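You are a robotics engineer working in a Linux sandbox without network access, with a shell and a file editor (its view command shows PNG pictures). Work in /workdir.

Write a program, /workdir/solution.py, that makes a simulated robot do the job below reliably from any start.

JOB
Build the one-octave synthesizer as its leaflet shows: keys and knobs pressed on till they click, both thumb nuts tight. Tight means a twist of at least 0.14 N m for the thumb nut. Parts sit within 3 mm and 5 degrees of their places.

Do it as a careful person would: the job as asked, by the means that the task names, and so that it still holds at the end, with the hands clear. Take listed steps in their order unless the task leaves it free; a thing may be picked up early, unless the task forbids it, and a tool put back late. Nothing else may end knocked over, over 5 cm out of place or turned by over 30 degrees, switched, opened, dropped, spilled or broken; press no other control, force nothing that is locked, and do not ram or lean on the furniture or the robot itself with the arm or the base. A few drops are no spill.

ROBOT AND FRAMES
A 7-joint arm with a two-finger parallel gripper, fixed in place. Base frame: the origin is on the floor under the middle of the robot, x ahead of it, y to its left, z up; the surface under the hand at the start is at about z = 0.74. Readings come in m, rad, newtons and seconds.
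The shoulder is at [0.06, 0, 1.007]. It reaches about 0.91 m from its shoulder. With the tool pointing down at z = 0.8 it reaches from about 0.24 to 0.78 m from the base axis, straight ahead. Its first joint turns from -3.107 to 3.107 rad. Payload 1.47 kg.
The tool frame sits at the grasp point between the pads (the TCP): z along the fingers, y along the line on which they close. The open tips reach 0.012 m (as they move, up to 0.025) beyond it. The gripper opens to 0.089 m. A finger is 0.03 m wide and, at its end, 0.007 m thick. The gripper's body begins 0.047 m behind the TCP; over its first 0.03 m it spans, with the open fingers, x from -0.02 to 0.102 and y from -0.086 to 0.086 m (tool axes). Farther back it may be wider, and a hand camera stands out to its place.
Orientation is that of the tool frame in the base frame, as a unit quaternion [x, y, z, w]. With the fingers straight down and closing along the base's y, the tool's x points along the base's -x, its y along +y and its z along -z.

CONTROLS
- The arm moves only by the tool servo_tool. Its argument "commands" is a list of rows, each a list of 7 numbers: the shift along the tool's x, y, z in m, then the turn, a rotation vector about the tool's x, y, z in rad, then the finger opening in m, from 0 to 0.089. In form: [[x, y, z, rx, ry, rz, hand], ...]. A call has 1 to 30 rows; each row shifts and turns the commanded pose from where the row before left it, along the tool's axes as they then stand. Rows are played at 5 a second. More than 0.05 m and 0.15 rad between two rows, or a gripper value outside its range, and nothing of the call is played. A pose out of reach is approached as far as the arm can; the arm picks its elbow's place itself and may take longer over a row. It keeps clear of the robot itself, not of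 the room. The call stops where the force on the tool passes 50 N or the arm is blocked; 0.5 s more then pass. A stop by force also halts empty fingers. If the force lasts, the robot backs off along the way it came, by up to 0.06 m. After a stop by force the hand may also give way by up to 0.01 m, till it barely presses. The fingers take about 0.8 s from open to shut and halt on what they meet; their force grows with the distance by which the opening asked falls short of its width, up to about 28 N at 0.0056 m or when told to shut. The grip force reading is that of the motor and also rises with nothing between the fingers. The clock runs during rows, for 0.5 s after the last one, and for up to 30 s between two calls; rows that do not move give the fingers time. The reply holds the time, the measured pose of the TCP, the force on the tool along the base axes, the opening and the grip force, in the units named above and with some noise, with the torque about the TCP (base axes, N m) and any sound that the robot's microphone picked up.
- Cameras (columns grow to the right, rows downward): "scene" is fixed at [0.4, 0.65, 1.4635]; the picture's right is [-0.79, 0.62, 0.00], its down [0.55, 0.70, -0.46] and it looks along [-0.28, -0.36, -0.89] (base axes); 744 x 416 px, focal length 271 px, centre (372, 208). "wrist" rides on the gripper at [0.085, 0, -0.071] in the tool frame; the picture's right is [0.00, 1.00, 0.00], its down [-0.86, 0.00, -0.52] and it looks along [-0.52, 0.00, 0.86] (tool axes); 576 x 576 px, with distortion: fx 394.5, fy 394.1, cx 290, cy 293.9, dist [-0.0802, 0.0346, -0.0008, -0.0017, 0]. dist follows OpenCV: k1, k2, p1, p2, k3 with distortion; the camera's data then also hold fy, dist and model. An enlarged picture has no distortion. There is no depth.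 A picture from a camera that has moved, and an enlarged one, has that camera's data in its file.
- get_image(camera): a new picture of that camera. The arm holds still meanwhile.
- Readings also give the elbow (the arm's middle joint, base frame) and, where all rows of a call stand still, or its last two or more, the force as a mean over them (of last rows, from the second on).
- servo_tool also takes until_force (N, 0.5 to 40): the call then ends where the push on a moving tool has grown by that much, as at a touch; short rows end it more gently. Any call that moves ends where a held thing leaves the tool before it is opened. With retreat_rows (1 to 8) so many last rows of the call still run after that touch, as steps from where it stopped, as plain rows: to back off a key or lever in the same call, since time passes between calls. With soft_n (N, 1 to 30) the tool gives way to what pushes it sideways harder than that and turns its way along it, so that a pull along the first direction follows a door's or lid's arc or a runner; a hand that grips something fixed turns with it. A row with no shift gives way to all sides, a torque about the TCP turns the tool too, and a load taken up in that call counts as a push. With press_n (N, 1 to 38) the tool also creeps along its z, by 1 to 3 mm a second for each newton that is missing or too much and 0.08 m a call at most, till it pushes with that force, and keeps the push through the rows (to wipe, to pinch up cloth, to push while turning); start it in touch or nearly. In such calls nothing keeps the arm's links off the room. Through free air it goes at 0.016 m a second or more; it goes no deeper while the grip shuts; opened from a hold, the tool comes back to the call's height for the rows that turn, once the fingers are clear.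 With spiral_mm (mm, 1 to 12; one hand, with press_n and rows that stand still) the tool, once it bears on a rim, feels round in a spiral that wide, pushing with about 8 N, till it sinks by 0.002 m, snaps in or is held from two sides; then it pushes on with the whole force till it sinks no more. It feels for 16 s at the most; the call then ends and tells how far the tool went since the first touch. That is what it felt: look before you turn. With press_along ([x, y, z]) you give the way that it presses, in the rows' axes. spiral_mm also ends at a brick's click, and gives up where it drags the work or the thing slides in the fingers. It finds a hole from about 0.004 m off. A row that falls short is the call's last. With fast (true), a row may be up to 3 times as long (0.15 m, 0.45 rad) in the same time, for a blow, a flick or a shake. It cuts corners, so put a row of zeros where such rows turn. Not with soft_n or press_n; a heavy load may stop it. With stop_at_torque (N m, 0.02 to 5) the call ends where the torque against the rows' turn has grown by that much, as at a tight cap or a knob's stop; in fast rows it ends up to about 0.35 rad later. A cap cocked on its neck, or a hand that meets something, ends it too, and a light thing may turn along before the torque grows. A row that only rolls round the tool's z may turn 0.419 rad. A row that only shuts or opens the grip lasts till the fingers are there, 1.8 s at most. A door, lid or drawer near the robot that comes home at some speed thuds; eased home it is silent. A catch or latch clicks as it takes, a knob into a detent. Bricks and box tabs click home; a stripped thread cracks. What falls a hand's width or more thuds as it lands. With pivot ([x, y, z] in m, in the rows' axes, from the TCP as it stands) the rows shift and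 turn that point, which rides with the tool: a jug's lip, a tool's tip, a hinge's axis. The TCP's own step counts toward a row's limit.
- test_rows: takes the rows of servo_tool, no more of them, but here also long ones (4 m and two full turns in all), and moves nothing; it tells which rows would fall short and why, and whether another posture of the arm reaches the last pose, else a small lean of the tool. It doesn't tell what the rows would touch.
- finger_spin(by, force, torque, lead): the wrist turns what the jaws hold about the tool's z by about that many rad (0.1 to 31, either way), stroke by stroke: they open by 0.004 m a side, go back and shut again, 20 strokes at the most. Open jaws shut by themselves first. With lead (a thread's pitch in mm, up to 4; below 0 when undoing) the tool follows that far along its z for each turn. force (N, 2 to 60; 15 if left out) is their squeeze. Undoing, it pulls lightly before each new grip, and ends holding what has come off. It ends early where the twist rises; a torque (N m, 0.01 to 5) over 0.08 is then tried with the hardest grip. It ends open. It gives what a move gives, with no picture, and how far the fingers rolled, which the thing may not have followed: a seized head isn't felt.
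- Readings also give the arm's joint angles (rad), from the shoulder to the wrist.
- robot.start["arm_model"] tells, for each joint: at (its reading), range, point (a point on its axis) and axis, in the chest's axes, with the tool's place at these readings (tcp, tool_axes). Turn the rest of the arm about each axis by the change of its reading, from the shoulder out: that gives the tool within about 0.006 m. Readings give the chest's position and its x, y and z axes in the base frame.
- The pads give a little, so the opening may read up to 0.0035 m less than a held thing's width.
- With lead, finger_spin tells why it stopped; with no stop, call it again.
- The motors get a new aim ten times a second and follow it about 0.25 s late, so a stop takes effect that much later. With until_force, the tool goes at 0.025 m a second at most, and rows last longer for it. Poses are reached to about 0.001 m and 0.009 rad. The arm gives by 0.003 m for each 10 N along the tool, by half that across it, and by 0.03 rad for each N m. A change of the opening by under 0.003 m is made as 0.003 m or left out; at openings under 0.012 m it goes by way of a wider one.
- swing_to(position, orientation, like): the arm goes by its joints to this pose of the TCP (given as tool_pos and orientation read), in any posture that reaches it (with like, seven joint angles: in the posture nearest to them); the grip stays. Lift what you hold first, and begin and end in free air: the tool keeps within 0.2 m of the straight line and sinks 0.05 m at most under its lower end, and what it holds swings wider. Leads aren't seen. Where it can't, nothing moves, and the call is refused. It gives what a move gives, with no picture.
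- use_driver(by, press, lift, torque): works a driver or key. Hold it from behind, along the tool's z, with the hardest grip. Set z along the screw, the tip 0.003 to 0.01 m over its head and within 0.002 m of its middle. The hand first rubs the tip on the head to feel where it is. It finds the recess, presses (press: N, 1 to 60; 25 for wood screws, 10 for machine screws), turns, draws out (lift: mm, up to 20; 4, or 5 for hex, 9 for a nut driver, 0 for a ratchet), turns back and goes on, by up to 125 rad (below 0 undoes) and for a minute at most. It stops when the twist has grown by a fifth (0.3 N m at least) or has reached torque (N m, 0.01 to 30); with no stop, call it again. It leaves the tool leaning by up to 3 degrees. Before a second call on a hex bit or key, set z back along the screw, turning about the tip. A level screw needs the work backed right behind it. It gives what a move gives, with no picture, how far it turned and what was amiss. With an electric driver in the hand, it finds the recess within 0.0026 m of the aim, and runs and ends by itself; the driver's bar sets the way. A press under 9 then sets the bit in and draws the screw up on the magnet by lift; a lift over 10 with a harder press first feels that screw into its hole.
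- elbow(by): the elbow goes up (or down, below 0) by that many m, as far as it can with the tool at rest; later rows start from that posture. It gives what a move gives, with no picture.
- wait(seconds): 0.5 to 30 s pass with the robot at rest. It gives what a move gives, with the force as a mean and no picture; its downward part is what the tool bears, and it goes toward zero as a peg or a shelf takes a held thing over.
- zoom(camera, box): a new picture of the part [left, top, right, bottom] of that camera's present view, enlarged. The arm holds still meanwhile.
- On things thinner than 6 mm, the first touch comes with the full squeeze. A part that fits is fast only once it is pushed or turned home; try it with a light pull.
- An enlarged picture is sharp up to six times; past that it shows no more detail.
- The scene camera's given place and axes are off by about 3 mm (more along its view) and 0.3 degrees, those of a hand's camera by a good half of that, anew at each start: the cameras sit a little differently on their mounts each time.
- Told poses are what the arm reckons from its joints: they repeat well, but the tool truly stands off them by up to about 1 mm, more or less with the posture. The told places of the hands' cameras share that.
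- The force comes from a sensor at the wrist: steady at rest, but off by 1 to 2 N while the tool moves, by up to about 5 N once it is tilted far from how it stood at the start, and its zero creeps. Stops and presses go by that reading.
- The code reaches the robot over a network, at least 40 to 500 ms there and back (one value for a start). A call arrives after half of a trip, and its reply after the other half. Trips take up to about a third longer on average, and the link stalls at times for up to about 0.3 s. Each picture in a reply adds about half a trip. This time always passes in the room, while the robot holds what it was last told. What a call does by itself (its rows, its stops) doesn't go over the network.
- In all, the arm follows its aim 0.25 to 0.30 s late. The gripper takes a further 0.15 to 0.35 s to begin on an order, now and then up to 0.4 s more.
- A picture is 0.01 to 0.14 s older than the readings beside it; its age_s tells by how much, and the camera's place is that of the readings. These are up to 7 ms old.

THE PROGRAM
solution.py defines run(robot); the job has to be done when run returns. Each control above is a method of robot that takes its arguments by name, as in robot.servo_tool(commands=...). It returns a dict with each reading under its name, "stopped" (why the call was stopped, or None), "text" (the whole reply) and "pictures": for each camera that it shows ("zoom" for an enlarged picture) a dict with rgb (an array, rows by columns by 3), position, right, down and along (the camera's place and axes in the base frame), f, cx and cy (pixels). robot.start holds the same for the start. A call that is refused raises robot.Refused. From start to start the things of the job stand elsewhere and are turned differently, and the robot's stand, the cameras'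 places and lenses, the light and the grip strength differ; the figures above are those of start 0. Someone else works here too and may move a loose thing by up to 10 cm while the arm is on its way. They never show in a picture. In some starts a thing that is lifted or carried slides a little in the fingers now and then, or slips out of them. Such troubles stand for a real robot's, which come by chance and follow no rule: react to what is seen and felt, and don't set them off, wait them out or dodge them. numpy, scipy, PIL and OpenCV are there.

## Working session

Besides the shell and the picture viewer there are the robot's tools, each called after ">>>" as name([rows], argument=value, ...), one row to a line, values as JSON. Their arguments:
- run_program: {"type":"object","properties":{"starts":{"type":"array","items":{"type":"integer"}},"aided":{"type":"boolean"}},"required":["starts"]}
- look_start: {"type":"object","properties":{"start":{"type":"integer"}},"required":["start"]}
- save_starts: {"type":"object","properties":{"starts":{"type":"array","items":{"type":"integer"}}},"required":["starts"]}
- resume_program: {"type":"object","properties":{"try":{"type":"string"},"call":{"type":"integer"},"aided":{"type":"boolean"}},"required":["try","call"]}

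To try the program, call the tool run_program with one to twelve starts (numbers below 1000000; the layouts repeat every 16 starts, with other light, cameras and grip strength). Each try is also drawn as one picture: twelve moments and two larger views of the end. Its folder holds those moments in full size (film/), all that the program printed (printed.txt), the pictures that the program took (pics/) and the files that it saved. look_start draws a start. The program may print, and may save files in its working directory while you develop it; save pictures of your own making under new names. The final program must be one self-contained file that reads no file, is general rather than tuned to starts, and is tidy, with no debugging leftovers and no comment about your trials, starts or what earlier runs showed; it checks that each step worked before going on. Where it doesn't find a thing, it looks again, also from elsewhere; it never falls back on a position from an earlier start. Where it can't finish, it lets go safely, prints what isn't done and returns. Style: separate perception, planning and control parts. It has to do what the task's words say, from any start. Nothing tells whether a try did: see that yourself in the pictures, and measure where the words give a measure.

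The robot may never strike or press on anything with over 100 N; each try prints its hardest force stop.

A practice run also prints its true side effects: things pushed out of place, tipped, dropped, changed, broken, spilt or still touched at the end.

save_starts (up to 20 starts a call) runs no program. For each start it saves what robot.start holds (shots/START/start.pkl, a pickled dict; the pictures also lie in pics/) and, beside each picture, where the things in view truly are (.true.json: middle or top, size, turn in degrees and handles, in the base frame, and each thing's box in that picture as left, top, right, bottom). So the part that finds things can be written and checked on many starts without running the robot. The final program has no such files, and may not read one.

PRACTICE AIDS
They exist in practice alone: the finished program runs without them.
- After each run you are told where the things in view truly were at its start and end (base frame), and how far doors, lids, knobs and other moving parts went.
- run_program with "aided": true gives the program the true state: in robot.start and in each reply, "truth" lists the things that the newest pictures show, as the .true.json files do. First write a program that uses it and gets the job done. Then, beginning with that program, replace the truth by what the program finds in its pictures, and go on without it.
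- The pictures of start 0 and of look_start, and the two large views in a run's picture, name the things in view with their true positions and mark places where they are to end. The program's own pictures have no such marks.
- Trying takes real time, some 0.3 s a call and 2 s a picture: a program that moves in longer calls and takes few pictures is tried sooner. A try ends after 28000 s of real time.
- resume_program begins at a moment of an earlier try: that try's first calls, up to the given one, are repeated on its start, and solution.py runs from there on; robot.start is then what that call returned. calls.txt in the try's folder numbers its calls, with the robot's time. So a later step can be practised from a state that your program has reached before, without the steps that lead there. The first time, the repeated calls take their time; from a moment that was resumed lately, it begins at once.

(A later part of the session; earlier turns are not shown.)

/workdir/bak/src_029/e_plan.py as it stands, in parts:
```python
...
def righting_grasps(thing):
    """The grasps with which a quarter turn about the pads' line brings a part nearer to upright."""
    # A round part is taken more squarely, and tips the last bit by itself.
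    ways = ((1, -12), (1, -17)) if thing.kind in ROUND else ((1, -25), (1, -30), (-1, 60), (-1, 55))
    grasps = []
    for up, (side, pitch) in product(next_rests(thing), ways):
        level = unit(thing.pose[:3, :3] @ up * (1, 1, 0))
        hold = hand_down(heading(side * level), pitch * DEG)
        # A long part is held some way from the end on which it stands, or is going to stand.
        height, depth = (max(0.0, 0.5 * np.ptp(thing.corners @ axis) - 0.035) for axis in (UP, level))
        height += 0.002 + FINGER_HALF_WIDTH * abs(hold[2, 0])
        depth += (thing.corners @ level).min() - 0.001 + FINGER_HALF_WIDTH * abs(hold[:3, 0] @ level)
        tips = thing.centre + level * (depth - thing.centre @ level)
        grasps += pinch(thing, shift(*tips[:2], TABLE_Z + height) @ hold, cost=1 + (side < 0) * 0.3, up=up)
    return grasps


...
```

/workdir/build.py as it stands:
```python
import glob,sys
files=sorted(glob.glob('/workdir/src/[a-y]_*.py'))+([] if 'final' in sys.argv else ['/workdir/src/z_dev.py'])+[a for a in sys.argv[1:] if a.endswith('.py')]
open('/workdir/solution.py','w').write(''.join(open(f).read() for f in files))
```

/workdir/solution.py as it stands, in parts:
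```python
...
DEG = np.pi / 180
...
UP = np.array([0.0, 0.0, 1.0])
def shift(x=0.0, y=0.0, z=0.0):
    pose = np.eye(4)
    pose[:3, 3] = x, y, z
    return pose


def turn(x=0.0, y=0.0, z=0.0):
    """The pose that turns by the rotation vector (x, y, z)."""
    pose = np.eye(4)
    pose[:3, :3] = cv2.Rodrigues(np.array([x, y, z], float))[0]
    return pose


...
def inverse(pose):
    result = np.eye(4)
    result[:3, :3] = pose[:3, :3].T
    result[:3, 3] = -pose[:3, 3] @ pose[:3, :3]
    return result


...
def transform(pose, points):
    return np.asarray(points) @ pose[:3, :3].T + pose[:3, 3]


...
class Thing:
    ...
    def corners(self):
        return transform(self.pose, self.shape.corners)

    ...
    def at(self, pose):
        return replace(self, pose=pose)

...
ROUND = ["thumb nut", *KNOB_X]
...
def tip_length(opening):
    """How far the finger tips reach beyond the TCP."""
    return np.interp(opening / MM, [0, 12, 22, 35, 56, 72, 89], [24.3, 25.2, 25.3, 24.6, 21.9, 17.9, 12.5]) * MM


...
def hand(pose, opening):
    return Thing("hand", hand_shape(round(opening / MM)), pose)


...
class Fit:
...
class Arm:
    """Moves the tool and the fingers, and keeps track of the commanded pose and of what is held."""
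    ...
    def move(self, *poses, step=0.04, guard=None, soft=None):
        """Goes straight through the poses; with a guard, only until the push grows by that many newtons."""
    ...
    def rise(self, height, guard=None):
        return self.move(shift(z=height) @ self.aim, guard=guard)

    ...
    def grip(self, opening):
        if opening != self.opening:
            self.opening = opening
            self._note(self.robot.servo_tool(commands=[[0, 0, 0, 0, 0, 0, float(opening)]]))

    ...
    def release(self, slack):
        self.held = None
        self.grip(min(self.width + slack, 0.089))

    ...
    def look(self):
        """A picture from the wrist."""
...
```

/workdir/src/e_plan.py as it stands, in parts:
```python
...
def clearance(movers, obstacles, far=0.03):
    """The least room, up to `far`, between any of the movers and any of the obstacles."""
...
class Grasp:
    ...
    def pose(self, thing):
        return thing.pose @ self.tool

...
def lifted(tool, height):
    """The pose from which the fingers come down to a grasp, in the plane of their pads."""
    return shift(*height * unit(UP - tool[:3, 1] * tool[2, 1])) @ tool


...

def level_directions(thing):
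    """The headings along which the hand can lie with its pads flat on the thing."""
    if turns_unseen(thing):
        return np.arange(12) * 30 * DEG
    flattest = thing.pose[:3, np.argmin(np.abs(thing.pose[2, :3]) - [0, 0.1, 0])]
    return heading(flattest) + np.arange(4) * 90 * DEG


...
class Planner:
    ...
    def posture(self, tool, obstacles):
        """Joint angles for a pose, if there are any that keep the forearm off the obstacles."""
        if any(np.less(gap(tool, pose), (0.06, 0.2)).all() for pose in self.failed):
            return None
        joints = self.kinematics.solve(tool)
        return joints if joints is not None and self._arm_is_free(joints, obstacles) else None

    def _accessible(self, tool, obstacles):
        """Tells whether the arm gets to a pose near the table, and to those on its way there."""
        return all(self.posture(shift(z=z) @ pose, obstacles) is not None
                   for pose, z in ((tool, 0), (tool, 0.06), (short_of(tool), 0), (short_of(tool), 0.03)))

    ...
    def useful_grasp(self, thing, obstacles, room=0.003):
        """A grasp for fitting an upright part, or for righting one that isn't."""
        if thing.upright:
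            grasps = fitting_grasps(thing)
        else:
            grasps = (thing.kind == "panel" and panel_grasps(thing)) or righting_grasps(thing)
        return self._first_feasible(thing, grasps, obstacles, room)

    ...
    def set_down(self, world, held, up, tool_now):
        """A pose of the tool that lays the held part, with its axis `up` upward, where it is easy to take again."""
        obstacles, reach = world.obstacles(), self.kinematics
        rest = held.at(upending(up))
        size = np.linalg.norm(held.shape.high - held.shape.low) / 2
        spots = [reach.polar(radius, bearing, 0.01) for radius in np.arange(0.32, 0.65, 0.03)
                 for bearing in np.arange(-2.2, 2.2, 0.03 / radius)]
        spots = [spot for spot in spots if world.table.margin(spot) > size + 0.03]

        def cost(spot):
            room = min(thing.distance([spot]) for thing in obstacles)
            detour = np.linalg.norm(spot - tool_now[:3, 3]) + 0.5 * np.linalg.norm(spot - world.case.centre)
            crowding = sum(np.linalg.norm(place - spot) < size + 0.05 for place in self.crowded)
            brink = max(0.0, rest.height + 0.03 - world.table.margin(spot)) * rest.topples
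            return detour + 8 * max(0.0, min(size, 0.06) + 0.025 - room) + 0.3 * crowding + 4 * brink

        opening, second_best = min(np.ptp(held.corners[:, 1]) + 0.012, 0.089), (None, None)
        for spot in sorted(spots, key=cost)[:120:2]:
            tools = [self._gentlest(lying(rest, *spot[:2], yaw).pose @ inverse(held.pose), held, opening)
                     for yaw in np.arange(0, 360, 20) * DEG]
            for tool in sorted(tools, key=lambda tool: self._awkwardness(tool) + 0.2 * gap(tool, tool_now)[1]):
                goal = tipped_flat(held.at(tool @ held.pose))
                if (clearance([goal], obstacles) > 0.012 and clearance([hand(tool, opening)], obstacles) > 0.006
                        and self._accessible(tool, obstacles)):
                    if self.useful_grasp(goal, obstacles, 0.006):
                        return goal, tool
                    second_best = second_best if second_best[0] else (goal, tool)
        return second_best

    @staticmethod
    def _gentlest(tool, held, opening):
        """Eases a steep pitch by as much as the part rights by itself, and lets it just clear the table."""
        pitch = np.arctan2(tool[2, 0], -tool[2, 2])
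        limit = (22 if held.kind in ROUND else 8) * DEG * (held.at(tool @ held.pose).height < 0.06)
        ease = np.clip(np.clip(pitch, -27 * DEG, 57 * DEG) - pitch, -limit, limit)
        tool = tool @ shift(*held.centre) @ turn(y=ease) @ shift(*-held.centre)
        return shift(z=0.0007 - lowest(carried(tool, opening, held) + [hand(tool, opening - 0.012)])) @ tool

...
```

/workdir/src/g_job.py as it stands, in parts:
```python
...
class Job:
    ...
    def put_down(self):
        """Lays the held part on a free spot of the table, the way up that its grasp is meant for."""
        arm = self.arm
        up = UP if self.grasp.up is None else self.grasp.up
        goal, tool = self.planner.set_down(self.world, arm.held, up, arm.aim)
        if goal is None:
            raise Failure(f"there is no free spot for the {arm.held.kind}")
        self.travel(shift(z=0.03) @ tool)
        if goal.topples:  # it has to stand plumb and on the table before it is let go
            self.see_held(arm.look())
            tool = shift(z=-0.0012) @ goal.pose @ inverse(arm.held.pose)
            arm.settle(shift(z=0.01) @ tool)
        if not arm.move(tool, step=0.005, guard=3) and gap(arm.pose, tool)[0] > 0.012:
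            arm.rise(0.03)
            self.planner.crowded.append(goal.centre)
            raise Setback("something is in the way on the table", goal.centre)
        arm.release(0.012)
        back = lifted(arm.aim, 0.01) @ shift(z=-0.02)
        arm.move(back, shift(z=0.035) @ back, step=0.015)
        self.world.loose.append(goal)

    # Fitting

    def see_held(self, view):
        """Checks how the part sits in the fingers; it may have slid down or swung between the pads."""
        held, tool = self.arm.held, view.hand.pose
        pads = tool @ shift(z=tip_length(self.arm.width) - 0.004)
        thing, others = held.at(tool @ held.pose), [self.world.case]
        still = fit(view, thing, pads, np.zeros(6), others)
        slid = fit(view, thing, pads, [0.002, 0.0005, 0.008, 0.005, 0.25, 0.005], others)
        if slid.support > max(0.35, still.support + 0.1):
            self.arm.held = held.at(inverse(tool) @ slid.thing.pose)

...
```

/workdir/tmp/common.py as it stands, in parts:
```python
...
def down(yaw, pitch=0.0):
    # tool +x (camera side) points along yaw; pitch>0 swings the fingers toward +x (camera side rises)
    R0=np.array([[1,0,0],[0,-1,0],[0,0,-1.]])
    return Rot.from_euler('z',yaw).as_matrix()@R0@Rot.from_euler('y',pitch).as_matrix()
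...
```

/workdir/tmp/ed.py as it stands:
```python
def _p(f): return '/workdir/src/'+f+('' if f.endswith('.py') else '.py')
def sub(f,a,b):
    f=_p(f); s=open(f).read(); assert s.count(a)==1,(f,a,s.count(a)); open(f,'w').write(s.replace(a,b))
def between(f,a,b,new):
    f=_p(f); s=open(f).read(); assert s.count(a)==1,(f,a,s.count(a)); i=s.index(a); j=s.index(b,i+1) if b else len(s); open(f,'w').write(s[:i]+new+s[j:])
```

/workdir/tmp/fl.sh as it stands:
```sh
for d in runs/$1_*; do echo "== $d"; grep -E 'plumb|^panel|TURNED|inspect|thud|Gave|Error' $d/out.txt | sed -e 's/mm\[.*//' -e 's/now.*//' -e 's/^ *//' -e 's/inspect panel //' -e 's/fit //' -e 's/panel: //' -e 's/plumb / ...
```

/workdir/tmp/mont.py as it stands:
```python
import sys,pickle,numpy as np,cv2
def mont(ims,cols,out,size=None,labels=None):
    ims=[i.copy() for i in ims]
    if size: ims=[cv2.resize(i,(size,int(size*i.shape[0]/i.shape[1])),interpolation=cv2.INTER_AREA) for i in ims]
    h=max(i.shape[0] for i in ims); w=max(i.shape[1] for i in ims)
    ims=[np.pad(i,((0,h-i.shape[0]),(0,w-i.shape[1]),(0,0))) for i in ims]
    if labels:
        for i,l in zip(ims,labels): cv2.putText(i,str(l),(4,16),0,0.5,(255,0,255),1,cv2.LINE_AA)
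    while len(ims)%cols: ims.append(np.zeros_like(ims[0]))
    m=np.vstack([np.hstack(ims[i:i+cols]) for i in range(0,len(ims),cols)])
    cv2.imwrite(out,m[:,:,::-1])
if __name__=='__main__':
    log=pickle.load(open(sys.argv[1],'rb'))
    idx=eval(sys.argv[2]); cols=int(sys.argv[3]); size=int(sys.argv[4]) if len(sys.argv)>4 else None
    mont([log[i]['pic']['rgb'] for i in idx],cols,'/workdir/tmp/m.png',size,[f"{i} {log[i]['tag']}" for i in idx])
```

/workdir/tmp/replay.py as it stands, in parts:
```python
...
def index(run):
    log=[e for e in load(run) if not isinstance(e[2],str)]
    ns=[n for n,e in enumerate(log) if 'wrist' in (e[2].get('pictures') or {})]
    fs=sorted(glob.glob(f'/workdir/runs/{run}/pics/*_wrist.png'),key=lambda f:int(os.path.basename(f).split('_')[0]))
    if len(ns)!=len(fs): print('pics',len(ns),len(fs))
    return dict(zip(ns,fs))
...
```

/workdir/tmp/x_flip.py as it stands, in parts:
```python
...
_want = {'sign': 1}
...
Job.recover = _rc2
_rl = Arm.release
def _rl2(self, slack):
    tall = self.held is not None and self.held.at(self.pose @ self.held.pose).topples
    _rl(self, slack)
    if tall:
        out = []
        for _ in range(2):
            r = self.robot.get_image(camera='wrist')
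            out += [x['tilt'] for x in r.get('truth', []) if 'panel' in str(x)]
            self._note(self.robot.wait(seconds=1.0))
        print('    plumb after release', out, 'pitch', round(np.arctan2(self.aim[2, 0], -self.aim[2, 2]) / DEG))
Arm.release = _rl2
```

>>> run_program(starts=[6,10], aided=true)

```text
start 6: the program ran to its end; ended at 1207 s after 725 calls; force stops 0; side effects: none; picture: runs/035_start6/film.png
truly, at the start (base frame, m): knob panel middle [0.432, -0.351, 0.746], turned -99.0 degrees; black piano key middle [0.311, -0.136, 0.746], turned -43.0 degrees; black piano key middle [0.31, -0.317, 0.746], turned 58.0 degrees; black piano key middle [0.436, -0.573, 0.746], turned -50.0 degrees; black piano key middle [0.321, -0.423, 0.746], turned 30.0 degrees; black piano key middle [0.561, -0.412, 0.746], turned 152.0 degrees; white cf piano key middle [0.546, 0.129, 0.749], turned 95.0 degrees; white dga piano key middle [0.466, 0.281, 0.749], turned -98.0 degrees; white eb piano key middle [0.408, 0.145, 0.749], turned -161.0 degrees; white cf piano key middle [0.323, 0.242, 0.749], turned 178.0 degrees; white dga piano key middle [0.697, 0.269, 0.749], turned -166.0 degrees; white dga piano key middle [0.582, -0.016, 0.749], turned 0.0 degrees; white eb piano key middle [0.532, 0.185, 0.749], turned -86.0 degrees; white end piano key middle [0.3, 0.052, 0.749], turned -171.0 degrees; thumb nut middle [0.332, 0.152, 0.747], turned -27.0 degrees; thumb nut middle [0.61, -0.243, 0.747], turned -48.0 degrees
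truly, at the end (base frame, m): knob panel middle [0.426, -0.423, 0.746], turned -120.0 degrees; black piano key middle [0.311, -0.136, 0.746], turned -43.0 degrees; black piano key middle [0.31, -0.317, 0.746], turned 58.0 degrees; black piano key middle [0.436, -0.573, 0.746], turned -50.0 degrees; black piano key middle [0.321, -0.423, 0.746], turned 30.0 degrees; black piano key middle [0.561, -0.412, 0.746], turned 152.0 degrees; white cf piano key middle [0.546, 0.129, 0.749], turned 95.0 degrees; white dga piano key middle [0.466, 0.281, 0.749], turned -98.0 degrees; white eb piano key middle [0.408, 0.145, 0.749], turned -161.0 degrees; white cf piano key middle [0.323, 0.242, 0.749], turned 178.0 degrees; white eb piano key middle [0.532, 0.185, 0.749], turned -86.0 degrees; white end piano key middle [0.3, 0.052, 0.749], turned -171.0 degrees; thumb nut middle [0.332, 0.152, 0.747], turned -27.0 degrees; thumb nut middle [0.61, -0.243, 0.747], turned -48.0 degrees; red knob middle [0.661, -0.476, 0.749], turned 62.0 degrees; yellow knob middle [0.664, -0.427, 0.749], turned -71.0 degrees
TURNED 6 643 | panel: there is no free way | panel: there is no free way | TURNED 7 722 | Not done: black key 1, black key 2, black key 3, black key 4, black key 5, white key 1 (C), white key 2 (D), w | cpu 168.097914287

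start 10: the program ran to its end; ended at 895 s after 537 calls; force stops 0; side effects: none; picture: runs/035_start10/film.png
truly, at the start (base frame, m): knob panel middle [0.659, 0.104, 0.746], turned 68.0 degrees; black piano key middle [0.471, 0.432, 0.746], turned 83.0 degrees; black piano key middle [0.691, -0.032, 0.746], turned 138.0 degrees; black piano key middle [0.791, -0.017, 0.746], turned 158.0 degrees; black piano key middle [0.736, -0.113, 0.746], turned 134.0 degrees; black piano key middle [0.555, -0.09, 0.746], turned 63.0 degrees; white cf piano key middle [0.357, 0.419, 0.749], turned -42.0 degrees; white dga piano key middle [0.253, 0.415, 0.749], turned -36.0 degrees; white eb piano key middle [0.242, 0.273, 0.749], turned 63.0 degrees; white cf piano key middle [0.287, 0.661, 0.749], turned -45.0 degrees; white dga piano key middle [0.406, 0.649, 0.749], turned -27.0 degrees; white dga piano key middle [0.227, 0.545, 0.749], turned 3.0 degrees; white eb piano key middle [0.142, 0.458, 0.749], turned -10.0 degrees; white end piano key middle [0.404, 0.524, 0.749], turned -135.0 degrees; thumb nut middle [0.337, 0.19, 0.747], turned -58.0 degrees; thumb nut middle [0.5, 0.006, 0.747], turned -88.0 degrees
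truly, at the end (base frame, m): knob panel middle [0.633, 0.139, 0.746], turned -100.0 degrees; black piano key middle [0.471, 0.432, 0.746], turned 83.0 degrees; black piano key middle [0.691, -0.032, 0.746], turned 138.0 degrees; black piano key middle [0.791, -0.017, 0.746], turned 158.0 degrees; black piano key middle [0.736, -0.113, 0.746], turned 134.0 degrees; black piano key middle [0.555, -0.09, 0.746], turned 63.0 degrees; white cf piano key middle [0.357, 0.419, 0.749], turned -42.0 degrees; white dga piano key middle [0.253, 0.415, 0.749], turned -36.0 degrees; white eb piano key middle [0.242, 0.273, 0.749], turned 63.0 degrees; white cf piano key middle [0.287, 0.661, 0.749], turned -45.0 degrees; white dga piano key middle [0.406, 0.649, 0.749], turned -27.0 degrees; white dga piano key middle [0.227, 0.545, 0.749], turned 3.0 degrees; white eb piano key middle [0.142, 0.458, 0.749], turned -10.0 degrees; white end piano key middle [0.404, 0.524, 0.749], turned -135.0 degrees; thumb nut middle [0.337, 0.19, 0.747], turned -58.0 degrees; red knob middle [0.347, 0.128, 0.749], turned 59.0 degrees
panel: there is no free way | TURNED 6 484 | panel: there is no free way | TURNED 7 534 | Not done: black key 1, black key 2, black key 3, black key 4, black key 5, white key 1 (C), white key 2 (D), w | cpu 165.722432855
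```

```bash
cd /workdir && bash tmp/fl.sh 035 3000 | sed -E 's/\[-?[01]\.[^]]*\] //g; s/there is no free way/nfw/g; s/after release //g; s/\|+/|/g; s/the panel isn.t where it was seen/GONE/g'
```

```text
== runs/035_start10
#82 s0.96 |nfw|[5, 5] pitch 46|#113 s0.16 |GONE|#130 s0.46 |GONE|#147 s0.43 |GONE|TURNED 0 160|#164 s0.64 |the panel slipped out of the fingers|TURNED 1 189|#193 s0.82 |#212 s0.93 |[ 1. -0.001 -0.001] |[90, 90] pitch 60|#243 s0.95 |[ 0.175 -0. -0.985] |TURNED 2 260|#265 s0.91 |[ 1. -0. 0.] |[90, 90] pitch -29|#296 s0.94 |TURNED 3 317|#322 s0.93 |[ 1. 0. -0.] |[90, 90] pitch -29|#353 s0.93 |[ 0.056 0. -0.998] |TURNED 4 374|#379 s0.85 |[ 1. -0. 0.001] |[90, 90] pitch -29|#410 s0.91 |TURNED 5 427|#432 s0.95 |nfw|[ 1. 0. -0.008] |[90, 90] pitch -30|#469 s0.95 |2 nfw|[ 0.052 -0.001 -0.999] |TURNED 6 484|#488 s0.96 |[91, 90] pitch 60|#519 s0.97 |nfw|TURNED 7 534|

== runs/035_start6
#82 s0.78 |[ 1. 0.003 -0.003] |[90, 90] pitch 61|nfw|#110 s0.75 |[ 1. -0. 0.005] |[90, 90] pitch 58|#141 s0.89 |[ 0.057 0.001 -0.998] |TURNED 0 156|#162 s0.79 |[76, 76] pitch 60|nfw|#191 s0.19 |GONE|#208 s1.00 |TURNED 1 223|#227 s0.99 |[90, 90] pitch 66|#256 s0.96 |2 nfw|TURNED 2 271|#277 s0.91 |[ 1. 0.001 -0. ] |[90, 90] pitch 60|nfw|#307 s0.87 |[ 1. 0. -0.007] |[89, 90] pitch 58|#337 s0.89 |nfw|TURNED 3 352|#358 s0.80 |[90, 90] pitch 60|nfw|#387 s0.75 |[90, 90] pitch 58|#419 s0.81 |nfw|TURNED 4 434|#440 s0.91 |[90, 90] pitch 60|nfw|#470 s0.82 |[90, 90] pitch 58|#501 s0.88 |nfw|TURNED 5 516|#522 s0.83 |[90, 90] pitch 61|nfw|#551 s0.78 |[71, 0] pitch 58|#582 s0.29 |GONE|#599 s0.99 |[ 1. -0. -0.] |[90, 90] pitch 60|#628 s1.00 |[ 0.154 -0.001 -0.988] |TURNED 6 643|#647 s0.91 |[90, 90] pitch 66|nfw|#676 s0.90 |[88, 90] pitch 58|#707 s0.89 |nfw|TURNED 7 722|
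```

```bash
cd /workdir; cp bak/src_029/e_plan.py bak/src_029/g_job.py src/ && cat > tmp/e1.py <<'E'
from ed import *
sub('e_plan','''        # A long part is held some way from the end on which it stands, or is going to stand.
        height, depth = (max(0.0, 0.5 * np.ptp(thing.corners @ axis) - 0.035) for axis in (UP, level))
''','''        # A key is held some way from the end on which it stands, or is going to stand; the panel near the other end.
        share = 0.93 if thing.kind == "panel" else 0.5
        height, depth = (max(0.0, share * np.ptp(thing.corners @ axis) - 0.035) for axis in (UP, level))
''')
sub('e_plan','''def level_directions(thing):
''','''def pitch_of(tool):
    return np.arctan2(tool[2, 0], -tool[2, 2])


def swivel_path(tool, pivot):
    """The poses by which the hand swings about a point between its pads to its other steep pitch, bearing down."""
    angle = (-29 if pitch_of(tool) > 0 else 59) * DEG - pitch_of(tool)
    return [shift(z=-0.001 - 0.003 * share) @ tool @ shift(*pivot) @ turn(y=share * angle) @ shift(*-pivot)
            for share in np.linspace(0, 1, 29)]


def level_directions(thing):
''')
sub('e_plan','''        pitch = np.arctan2(tool[2, 0], -tool[2, 2])
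        limit = (22 if held.kind in ROUND else 8) * DEG * (np.ptp(held.at(tool @ held.pose).corners[:, 2]) < 0.06)
''','''        pitch = pitch_of(tool)
        limit = (22 if held.kind in ROUND else 8) * DEG * (held.at(tool @ held.pose).height < 0.06)
''')
sub('e_plan','''                    if self.useful_grasp(goal, obstacles, 0.006):
                        return goal, tool
                    second_best = second_best if second_best[0] else (goal, tool)
        return second_best
''','''                    if self._can_swivel(tool, obstacles) if goal.topples else self.useful_grasp(goal, obstacles, 0.006):
                        return goal, tool
                    second_best = second_best if second_best[0] or goal.topples else (goal, tool)
        return second_best

    def _can_swivel(self, tool, obstacles):
        path = swivel_path(tool, np.array([0, 0, 0.018]))[::4]
        postures = [self.posture(pose, obstacles) for pose in path]
        return (all(joints is not None for joints in postures) and np.abs(np.diff(postures, axis=0)).max() < 0.5
                and clearance([hand(pose, 0.06) for pose in path], obstacles) > 0.025
                and self._accessible(path[-1], obstacles))
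''')
sub('g_job','''        arm.release(0.012)
        back = lifted(arm.aim, 0.01) @ shift(z=-0.02)
        arm.move(back, shift(z=0.035) @ back, step=0.015)
        self.world.loose.append(goal)
''','''        if goal.topples:
            self.swivel()
            return self.put_down()
        arm.release(0.012)
        back = lifted(arm.aim, 0.01) @ shift(z=-0.02)
        arm.move(back, shift(z=0.035) @ back, step=0.015)
        self.world.loose.append(goal)

    def swivel(self):
        """Changes the hold on a part that stands on end and can't be let go, by turning the loosened pads on it."""
        arm, before = self.arm, self.arm.pose
        path = swivel_path(arm.aim, transform(arm.held.pose, self.grasp.middle))
        arm.grip(arm.width - 0.001)
        arm.move(*path)
        arm.grip(0.0)
        # The part may have gone along with the hand for any share of the way.
        guesses = [arm.held.at(arm.pose @ inverse(tool) @ before @ arm.held.pose) for tool in path[::-2]]
        view = arm.look()
        pads = view.hand.pose @ shift(z=tip_length(arm.width) - 0.01)
        fits = [fit(view, guess, pads, [0.008, 0.001, 0.008, 0.005, 0.1, 0.005]) for guess in guesses]
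        best = max([Fit(guesses[0], 0.4)] + fits, key=lambda result: result.support)
        arm.held, self.grasp = best.thing.at(inverse(view.hand.pose) @ best.thing.pose), replace(self.grasp, up=UP)
        arm.rise(0.03)
''')
E
(cd tmp && python3 e1.py) && python3 - <<'E'
s=open('/workdir/tmp/x_flip.py').read()
s=s[:s.index('_rl = Arm.release')]
s+='''
_sw = Job.swivel
def _sw2(self):
    p0 = pitch_of(self.arm.aim); _sw(self); self.grasp.up = UP * _want['sign']
    r = self.arm.robot.get_image(camera='wrist'); t = self.arm.held.at(self.arm.pose @ self.arm.held.pose)
    for x in r.get('truth', []):
        if 'panel' in str(x):
            print('    plumb SW', round(p0 / DEG), 'tilt', x['tilt'], round(np.arccos(t.pose[2, 2]) / DEG), 'err', np.int32(np.round((t.centre - x['centre']) * 1000)))
Job.swivel = _sw2
_fit3 = fit
def fit(*a, **k):
    return (_fit if _sys._getframe(1).f_code.co_name in ('swivel', '<listcomp>') else _fit3)(*a, **k)
'''
open('/workdir/tmp/x_flip.py','w').write(s)
E
python3 build.py tmp/x_flip.py; python3 -m py_compile solution.py; awk 'length>120' src/[a-y]_*.py
```

```text
(no output)
```

>>> run_program(starts=[6,10], aided=true)

```text
start 6: the program ran to its end; ended at 215 s after 113 calls; force stops 0; side effects: none; picture: runs/036_start6/film.png
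truly, at the start (base frame, m): knob panel middle [0.432, -0.351, 0.746], turned -99.0 degrees; black piano key middle [0.311, -0.136, 0.746], turned -43.0 degrees; black piano key middle [0.31, -0.317, 0.746], turned 58.0 degrees; black piano key middle [0.436, -0.573, 0.746], turned -50.0 degrees; black piano key middle [0.321, -0.423, 0.746], turned 30.0 degrees; black piano key middle [0.561, -0.412, 0.746], turned 152.0 degrees; white cf piano key middle [0.546, 0.129, 0.749], turned 95.0 degrees; white dga piano key middle [0.466, 0.281, 0.749], turned -98.0 degrees; white eb piano key middle [0.408, 0.145, 0.749], turned -161.0 degrees; white cf piano key middle [0.323, 0.242, 0.749], turned 178.0 degrees; white dga piano key middle [0.697, 0.269, 0.749], turned -166.0 degrees; white dga piano key middle [0.582, -0.016, 0.749], turned 0.0 degrees; white eb piano key middle [0.532, 0.185, 0.749], turned -86.0 degrees; white end piano key middle [0.3, 0.052, 0.749], turned -171.0 degrees; thumb nut middle [0.332, 0.152, 0.747], turned -27.0 degrees; thumb nut middle [0.61, -0.243, 0.747], turned -48.0 degrees
truly, at the end (base frame, m): knob panel middle [0.436, -0.385, 0.746], turned -101.0 degrees; black piano key middle [0.311, -0.136, 0.746], turned -43.0 degrees; black piano key middle [0.31, -0.317, 0.746], turned 58.0 degrees; black piano key middle [0.436, -0.573, 0.746], turned -50.0 degrees; black piano key middle [0.321, -0.423, 0.746], turned 30.0 degrees; black piano key middle [0.561, -0.412, 0.746], turned 152.0 degrees; white cf piano key middle [0.546, 0.129, 0.749], turned 95.0 degrees; white dga piano key middle [0.466, 0.281, 0.749], turned -98.0 degrees; white eb piano key middle [0.408, 0.145, 0.749], turned -161.0 degrees; white dga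 piano key middle [0.697, 0.269, 0.749], turned -166.0 degrees; white dga piano key middle [0.582, -0.016, 0.749], turned 0.0 degrees; white eb piano key middle [0.532, 0.185, 0.749], turned -86.0 degrees; white end piano key middle [0.3, 0.052, 0.749], turned -171.0 degrees; thumb nut middle [0.332, 0.152, 0.747], turned -27.0 degrees; thumb nut middle [0.61, -0.243, 0.747], turned -48.0 degrees; red knob middle [0.661, -0.476, 0.749], turned 62.0 degrees
Gave up: there is no free spot for the panel | Not done: black key 1, black key 2, black key 3, black key 4, black key 5, white key 1 (C), white key 2 (D), w | cpu 71.30110021

start 10: the program ran to its end; ended at 530 s after 270 calls; force stops 0; side effects: none; picture: runs/036_start10/film.png
truly, at the start (base frame, m): knob panel middle [0.659, 0.104, 0.746], turned 68.0 degrees; black piano key middle [0.471, 0.432, 0.746], turned 83.0 degrees; black piano key middle [0.691, -0.032, 0.746], turned 138.0 degrees; black piano key middle [0.791, -0.017, 0.746], turned 158.0 degrees; black piano key middle [0.736, -0.113, 0.746], turned 134.0 degrees; black piano key middle [0.555, -0.09, 0.746], turned 63.0 degrees; white cf piano key middle [0.357, 0.419, 0.749], turned -42.0 degrees; white dga piano key middle [0.253, 0.415, 0.749], turned -36.0 degrees; white eb piano key middle [0.242, 0.273, 0.749], turned 63.0 degrees; white cf piano key middle [0.287, 0.661, 0.749], turned -45.0 degrees; white dga piano key middle [0.406, 0.649, 0.749], turned -27.0 degrees; white dga piano key middle [0.227, 0.545, 0.749], turned 3.0 degrees; white eb piano key middle [0.142, 0.458, 0.749], turned -10.0 degrees; white end piano key middle [0.404, 0.524, 0.749], turned -135.0 degrees; thumb nut middle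 [0.337, 0.19, 0.747], turned -58.0 degrees; thumb nut middle [0.5, 0.006, 0.747], turned -88.0 degrees
truly, at the end (base frame, m): knob panel middle [0.607, 0.116, 0.857], turned -121.0 degrees; black piano key middle [0.471, 0.432, 0.746], turned 83.0 degrees; black piano key middle [0.691, -0.032, 0.746], turned 138.0 degrees; black piano key middle [0.791, -0.017, 0.746], turned 158.0 degrees; black piano key middle [0.736, -0.113, 0.746], turned 134.0 degrees; black piano key middle [0.555, -0.09, 0.746], turned 63.0 degrees; white cf piano key middle [0.357, 0.419, 0.749], turned -42.0 degrees; white dga piano key middle [0.253, 0.415, 0.749], turned -36.0 degrees; white eb piano key middle [0.242, 0.273, 0.749], turned 63.0 degrees; white cf piano key middle [0.287, 0.661, 0.749], turned -45.0 degrees; white dga piano key middle [0.406, 0.649, 0.749], turned -27.0 degrees; white dga piano key middle [0.227, 0.545, 0.749], turned 3.0 degrees; white eb piano key middle [0.142, 0.458, 0.749], turned -10.0 degrees; white end piano key middle [0.404, 0.524, 0.749], turned -135.0 degrees; thumb nut middle [0.337, 0.19, 0.747], turned -58.0 degrees; thumb nut middle [0.5, 0.006, 0.747], turned -88.0 degrees
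panel: there is no free way | panel: there is no free way | panel: there is no free way | Gave up: there is no free spot for the panel | Not done: black key 1, black key 2, black key 3, black key 4, black key 5, white key 1 (C), white key 2 (D), w | cpu 149.402853346
```

```bash
cd /workdir && bash tmp/fl.sh 036 3000 | sed -E 's/\[ ?-?[01]\.[^]]*\] //g; s/there is no free way/nfw/g; s/\|+/|/g; s/the panel isn.t where it was seen/GONE/g'
```

```text
== runs/036_start10
#81 s0.95 |TURNED 0 81|#85 s0.99 |SW 60 tilt 90 90 err [ 3 -1 2]|TURNED 1 113|#119 s0.36 |GONE|TURNED 2 133|#138 s0.90 |the fingers met something beside the panel|#158 s1.00 |SW 60 tilt 90 89 err [ 1 -1 1]|TURNED 3 186|#191 s0.47 |GONE|#210 s0.94 |SW -30 tilt 77 80 err [-4 -6 1]|TURNED 4 238|#243 s0.90 |SW 65 tilt 90 90 err [1 1 1]|6 nfw|Gave up: there is no free spot for the panel|

== runs/036_start6
#82 s0.82 |SW 60 tilt 69 69 err [-1 -1 0]|Gave up: there is no free spot for the panel|
```

```bash
cd /workdir && ls && ls bak | tail -20 && md5sum bak/solution_030.py && cp bak/solution_030.py solution.py && md5sum solution.py && wc -l solution.py && diff -r bak/src_029 src | head -300
```

```text
__pycache__
bak
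build.py
pics
runs
shots
solution.py
src
start0
tmp
solution_030.py
src_018
src_020
src_021
src_023
src_025
src_027
src_028
src_029
e4d103610c087a9b6aa535aa68604e26  bak/solution_030.py
e4d103610c087a9b6aa535aa68604e26  solution.py
2244 solution.py
diff -r bak/src_029/a_geometry.py src/a_geometry.py
209a210,218
>     def height(self):
>         return np.ptp(self.corners[:, 2])
> 
>     @property
>     def topples(self):
>         """Tells whether it stands so tall that the least push would have it over."""
>         return self.height > 0.15
> 
>     @property
diff -r bak/src_029/d_find.py src/d_find.py
556a557,558
> 
> 
diff -r bak/src_029/e_plan.py src/e_plan.py
149a150,160
> def pitch_of(tool):
>     return np.arctan2(tool[2, 0], -tool[2, 2])
> 
> 
> def swivel_path(tool, pivot):
>     """The poses by which the hand swings about a point between its pads to its other steep pitch, bearing down."""
>     angle = (-29 if pitch_of(tool) > 0 else 59) * DEG - pitch_of(tool)
>     return [shift(z=-0.001 - 0.003 * share) @ tool @ shift(*pivot) @ turn(y=share * angle) @ shift(*-pivot)
>             for share in np.linspace(0, 1, 29)]
> 
> 
183,184c194,196
<         # A long part is held some way from the end on which it stands, or is going to stand.
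<         height, depth = (max(0.0, 0.5 * np.ptp(thing.corners @ axis) - 0.035) for axis in (UP, level))
---
>         # A key is held some way from the end on which it stands, or is going to stand; the panel near the other end.
>         share = 0.93 if thing.kind == "panel" else 0.5
>         height, depth = (max(0.0, share * np.ptp(thing.corners @ axis) - 0.035) for axis in (UP, level))
392c404
<                     if self.useful_grasp(goal, obstacles, 0.006):
---
>                     if self._can_swivel(tool, obstacles) if goal.topples else self.useful_grasp(goal, obstacles, 0.006):
394c406
<                     second_best = second_best if second_best[0] else (goal, tool)
---
>                     second_best = second_best if second_best[0] or goal.topples else (goal, tool)
396a409,415
>     def _can_swivel(self, tool, obstacles):
>         path = swivel_path(tool, np.array([0, 0, 0.018]))[::4]
>         postures = [self.posture(pose, obstacles) for pose in path]
>         return (all(joints is not None for joints in postures) and np.abs(np.diff(postures, axis=0)).max() < 0.5
>                 and clearance([hand(pose, 0.06) for pose in path], obstacles) > 0.025
>                 and self._accessible(path[-1], obstacles))
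> 
400,401c419,420
<         pitch = np.arctan2(tool[2, 0], -tool[2, 2])
<         limit = (22 if held.kind in ROUND else 8) * DEG * (np.ptp(held.at(tool @ held.pose).corners[:, 2]) < 0.06)
---
>         pitch = pitch_of(tool)
>         limit = (22 if held.kind in ROUND else 8) * DEG * (held.at(tool @ held.pose).height < 0.06)
diff -r bak/src_029/g_job.py src/g_job.py
215a216,218
>         if goal.topples:
>             self.swivel()
>             return self.put_down()
219a223,238
> 
>     def swivel(self):
>         """Changes the hold on a part that stands on end and can't be let go, by turning the loosened pads on it."""
>         arm, before = self.arm, self.arm.pose
>         path = swivel_path(arm.aim, transform(arm.held.pose, self.grasp.middle))
>         arm.grip(arm.width - 0.001)
>         arm.move(*path)
>         arm.grip(0.0)
>         # The part may have gone along with the hand for any share of the way.
>         guesses = [arm.held.at(arm.pose @ inverse(tool) @ before @ arm.held.pose) for tool in path[::-2]]
>         view = arm.look()
>         pads = view.hand.pose @ shift(z=tip_length(arm.width) - 0.01)
>         fits = [fit(view, guess, pads, [0.008, 0.001, 0.008, 0.005, 0.1, 0.005]) for guess in guesses]
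>         best = max([Fit(guesses[0], 0.4)] + fits, key=lambda result: result.support)
>         arm.held, self.grasp = best.thing.at(inverse(view.hand.pose) @ best.thing.pose), replace(self.grasp, up=UP)
>         arm.rise(0.03)
```

```bash
cd /workdir && cat tmp/end.py && cat tmp/oo.sh && cat build.py
```

```text
"""end.py RUNNO : last wrist picture of each start"""
import sys,glob,os,cv2; sys.path.insert(0,'/workdir/tmp')
from mont import mont
ims=[];labs=[]
for no in sys.argv[1:]:
  for r in sorted(glob.glob(f'/workdir/runs/{no}_*')):
    fs=sorted(glob.glob(r+'/pics/*_wrist.png'),key=lambda f:int(os.path.basename(f).split('_')[0]))
    ims.append(cv2.imread(fs[-2])[50:380,0:370,::-1].copy()); labs.append(r.split('start')[-1])
mont(ims,4,'/workdir/tmp/m.png',None,labs)
#!/bin/bash
python3 /workdir/tmp/o.py $@ | grep -v 'REFUSED\|see_gripped\|^put_down\|^lower_into\|^press_home\|^tighten\|^at #\|finger_spin\|w0.0 $\|w0.0 F $\|snap' | sed 's/stock .* views; missing {} extra {} lost.*//; s/ odd .*//; s/thumb nut/nut/g; s/ out of the fingers//; s/search \[\([0-9.]*\),[^]]*\]/search \1/' | grep . | cut -c1-130
import glob,sys
files=sorted(glob.glob('/workdir/src/[a-y]_*.py'))+([] if 'final' in sys.argv else ['/workdir/src/z_dev.py'])+[a for a in sys.argv[1:] if a.endswith('.py')]
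open('/workdir/solution.py','w').write(''.join(open(f).read() for f in files))
```

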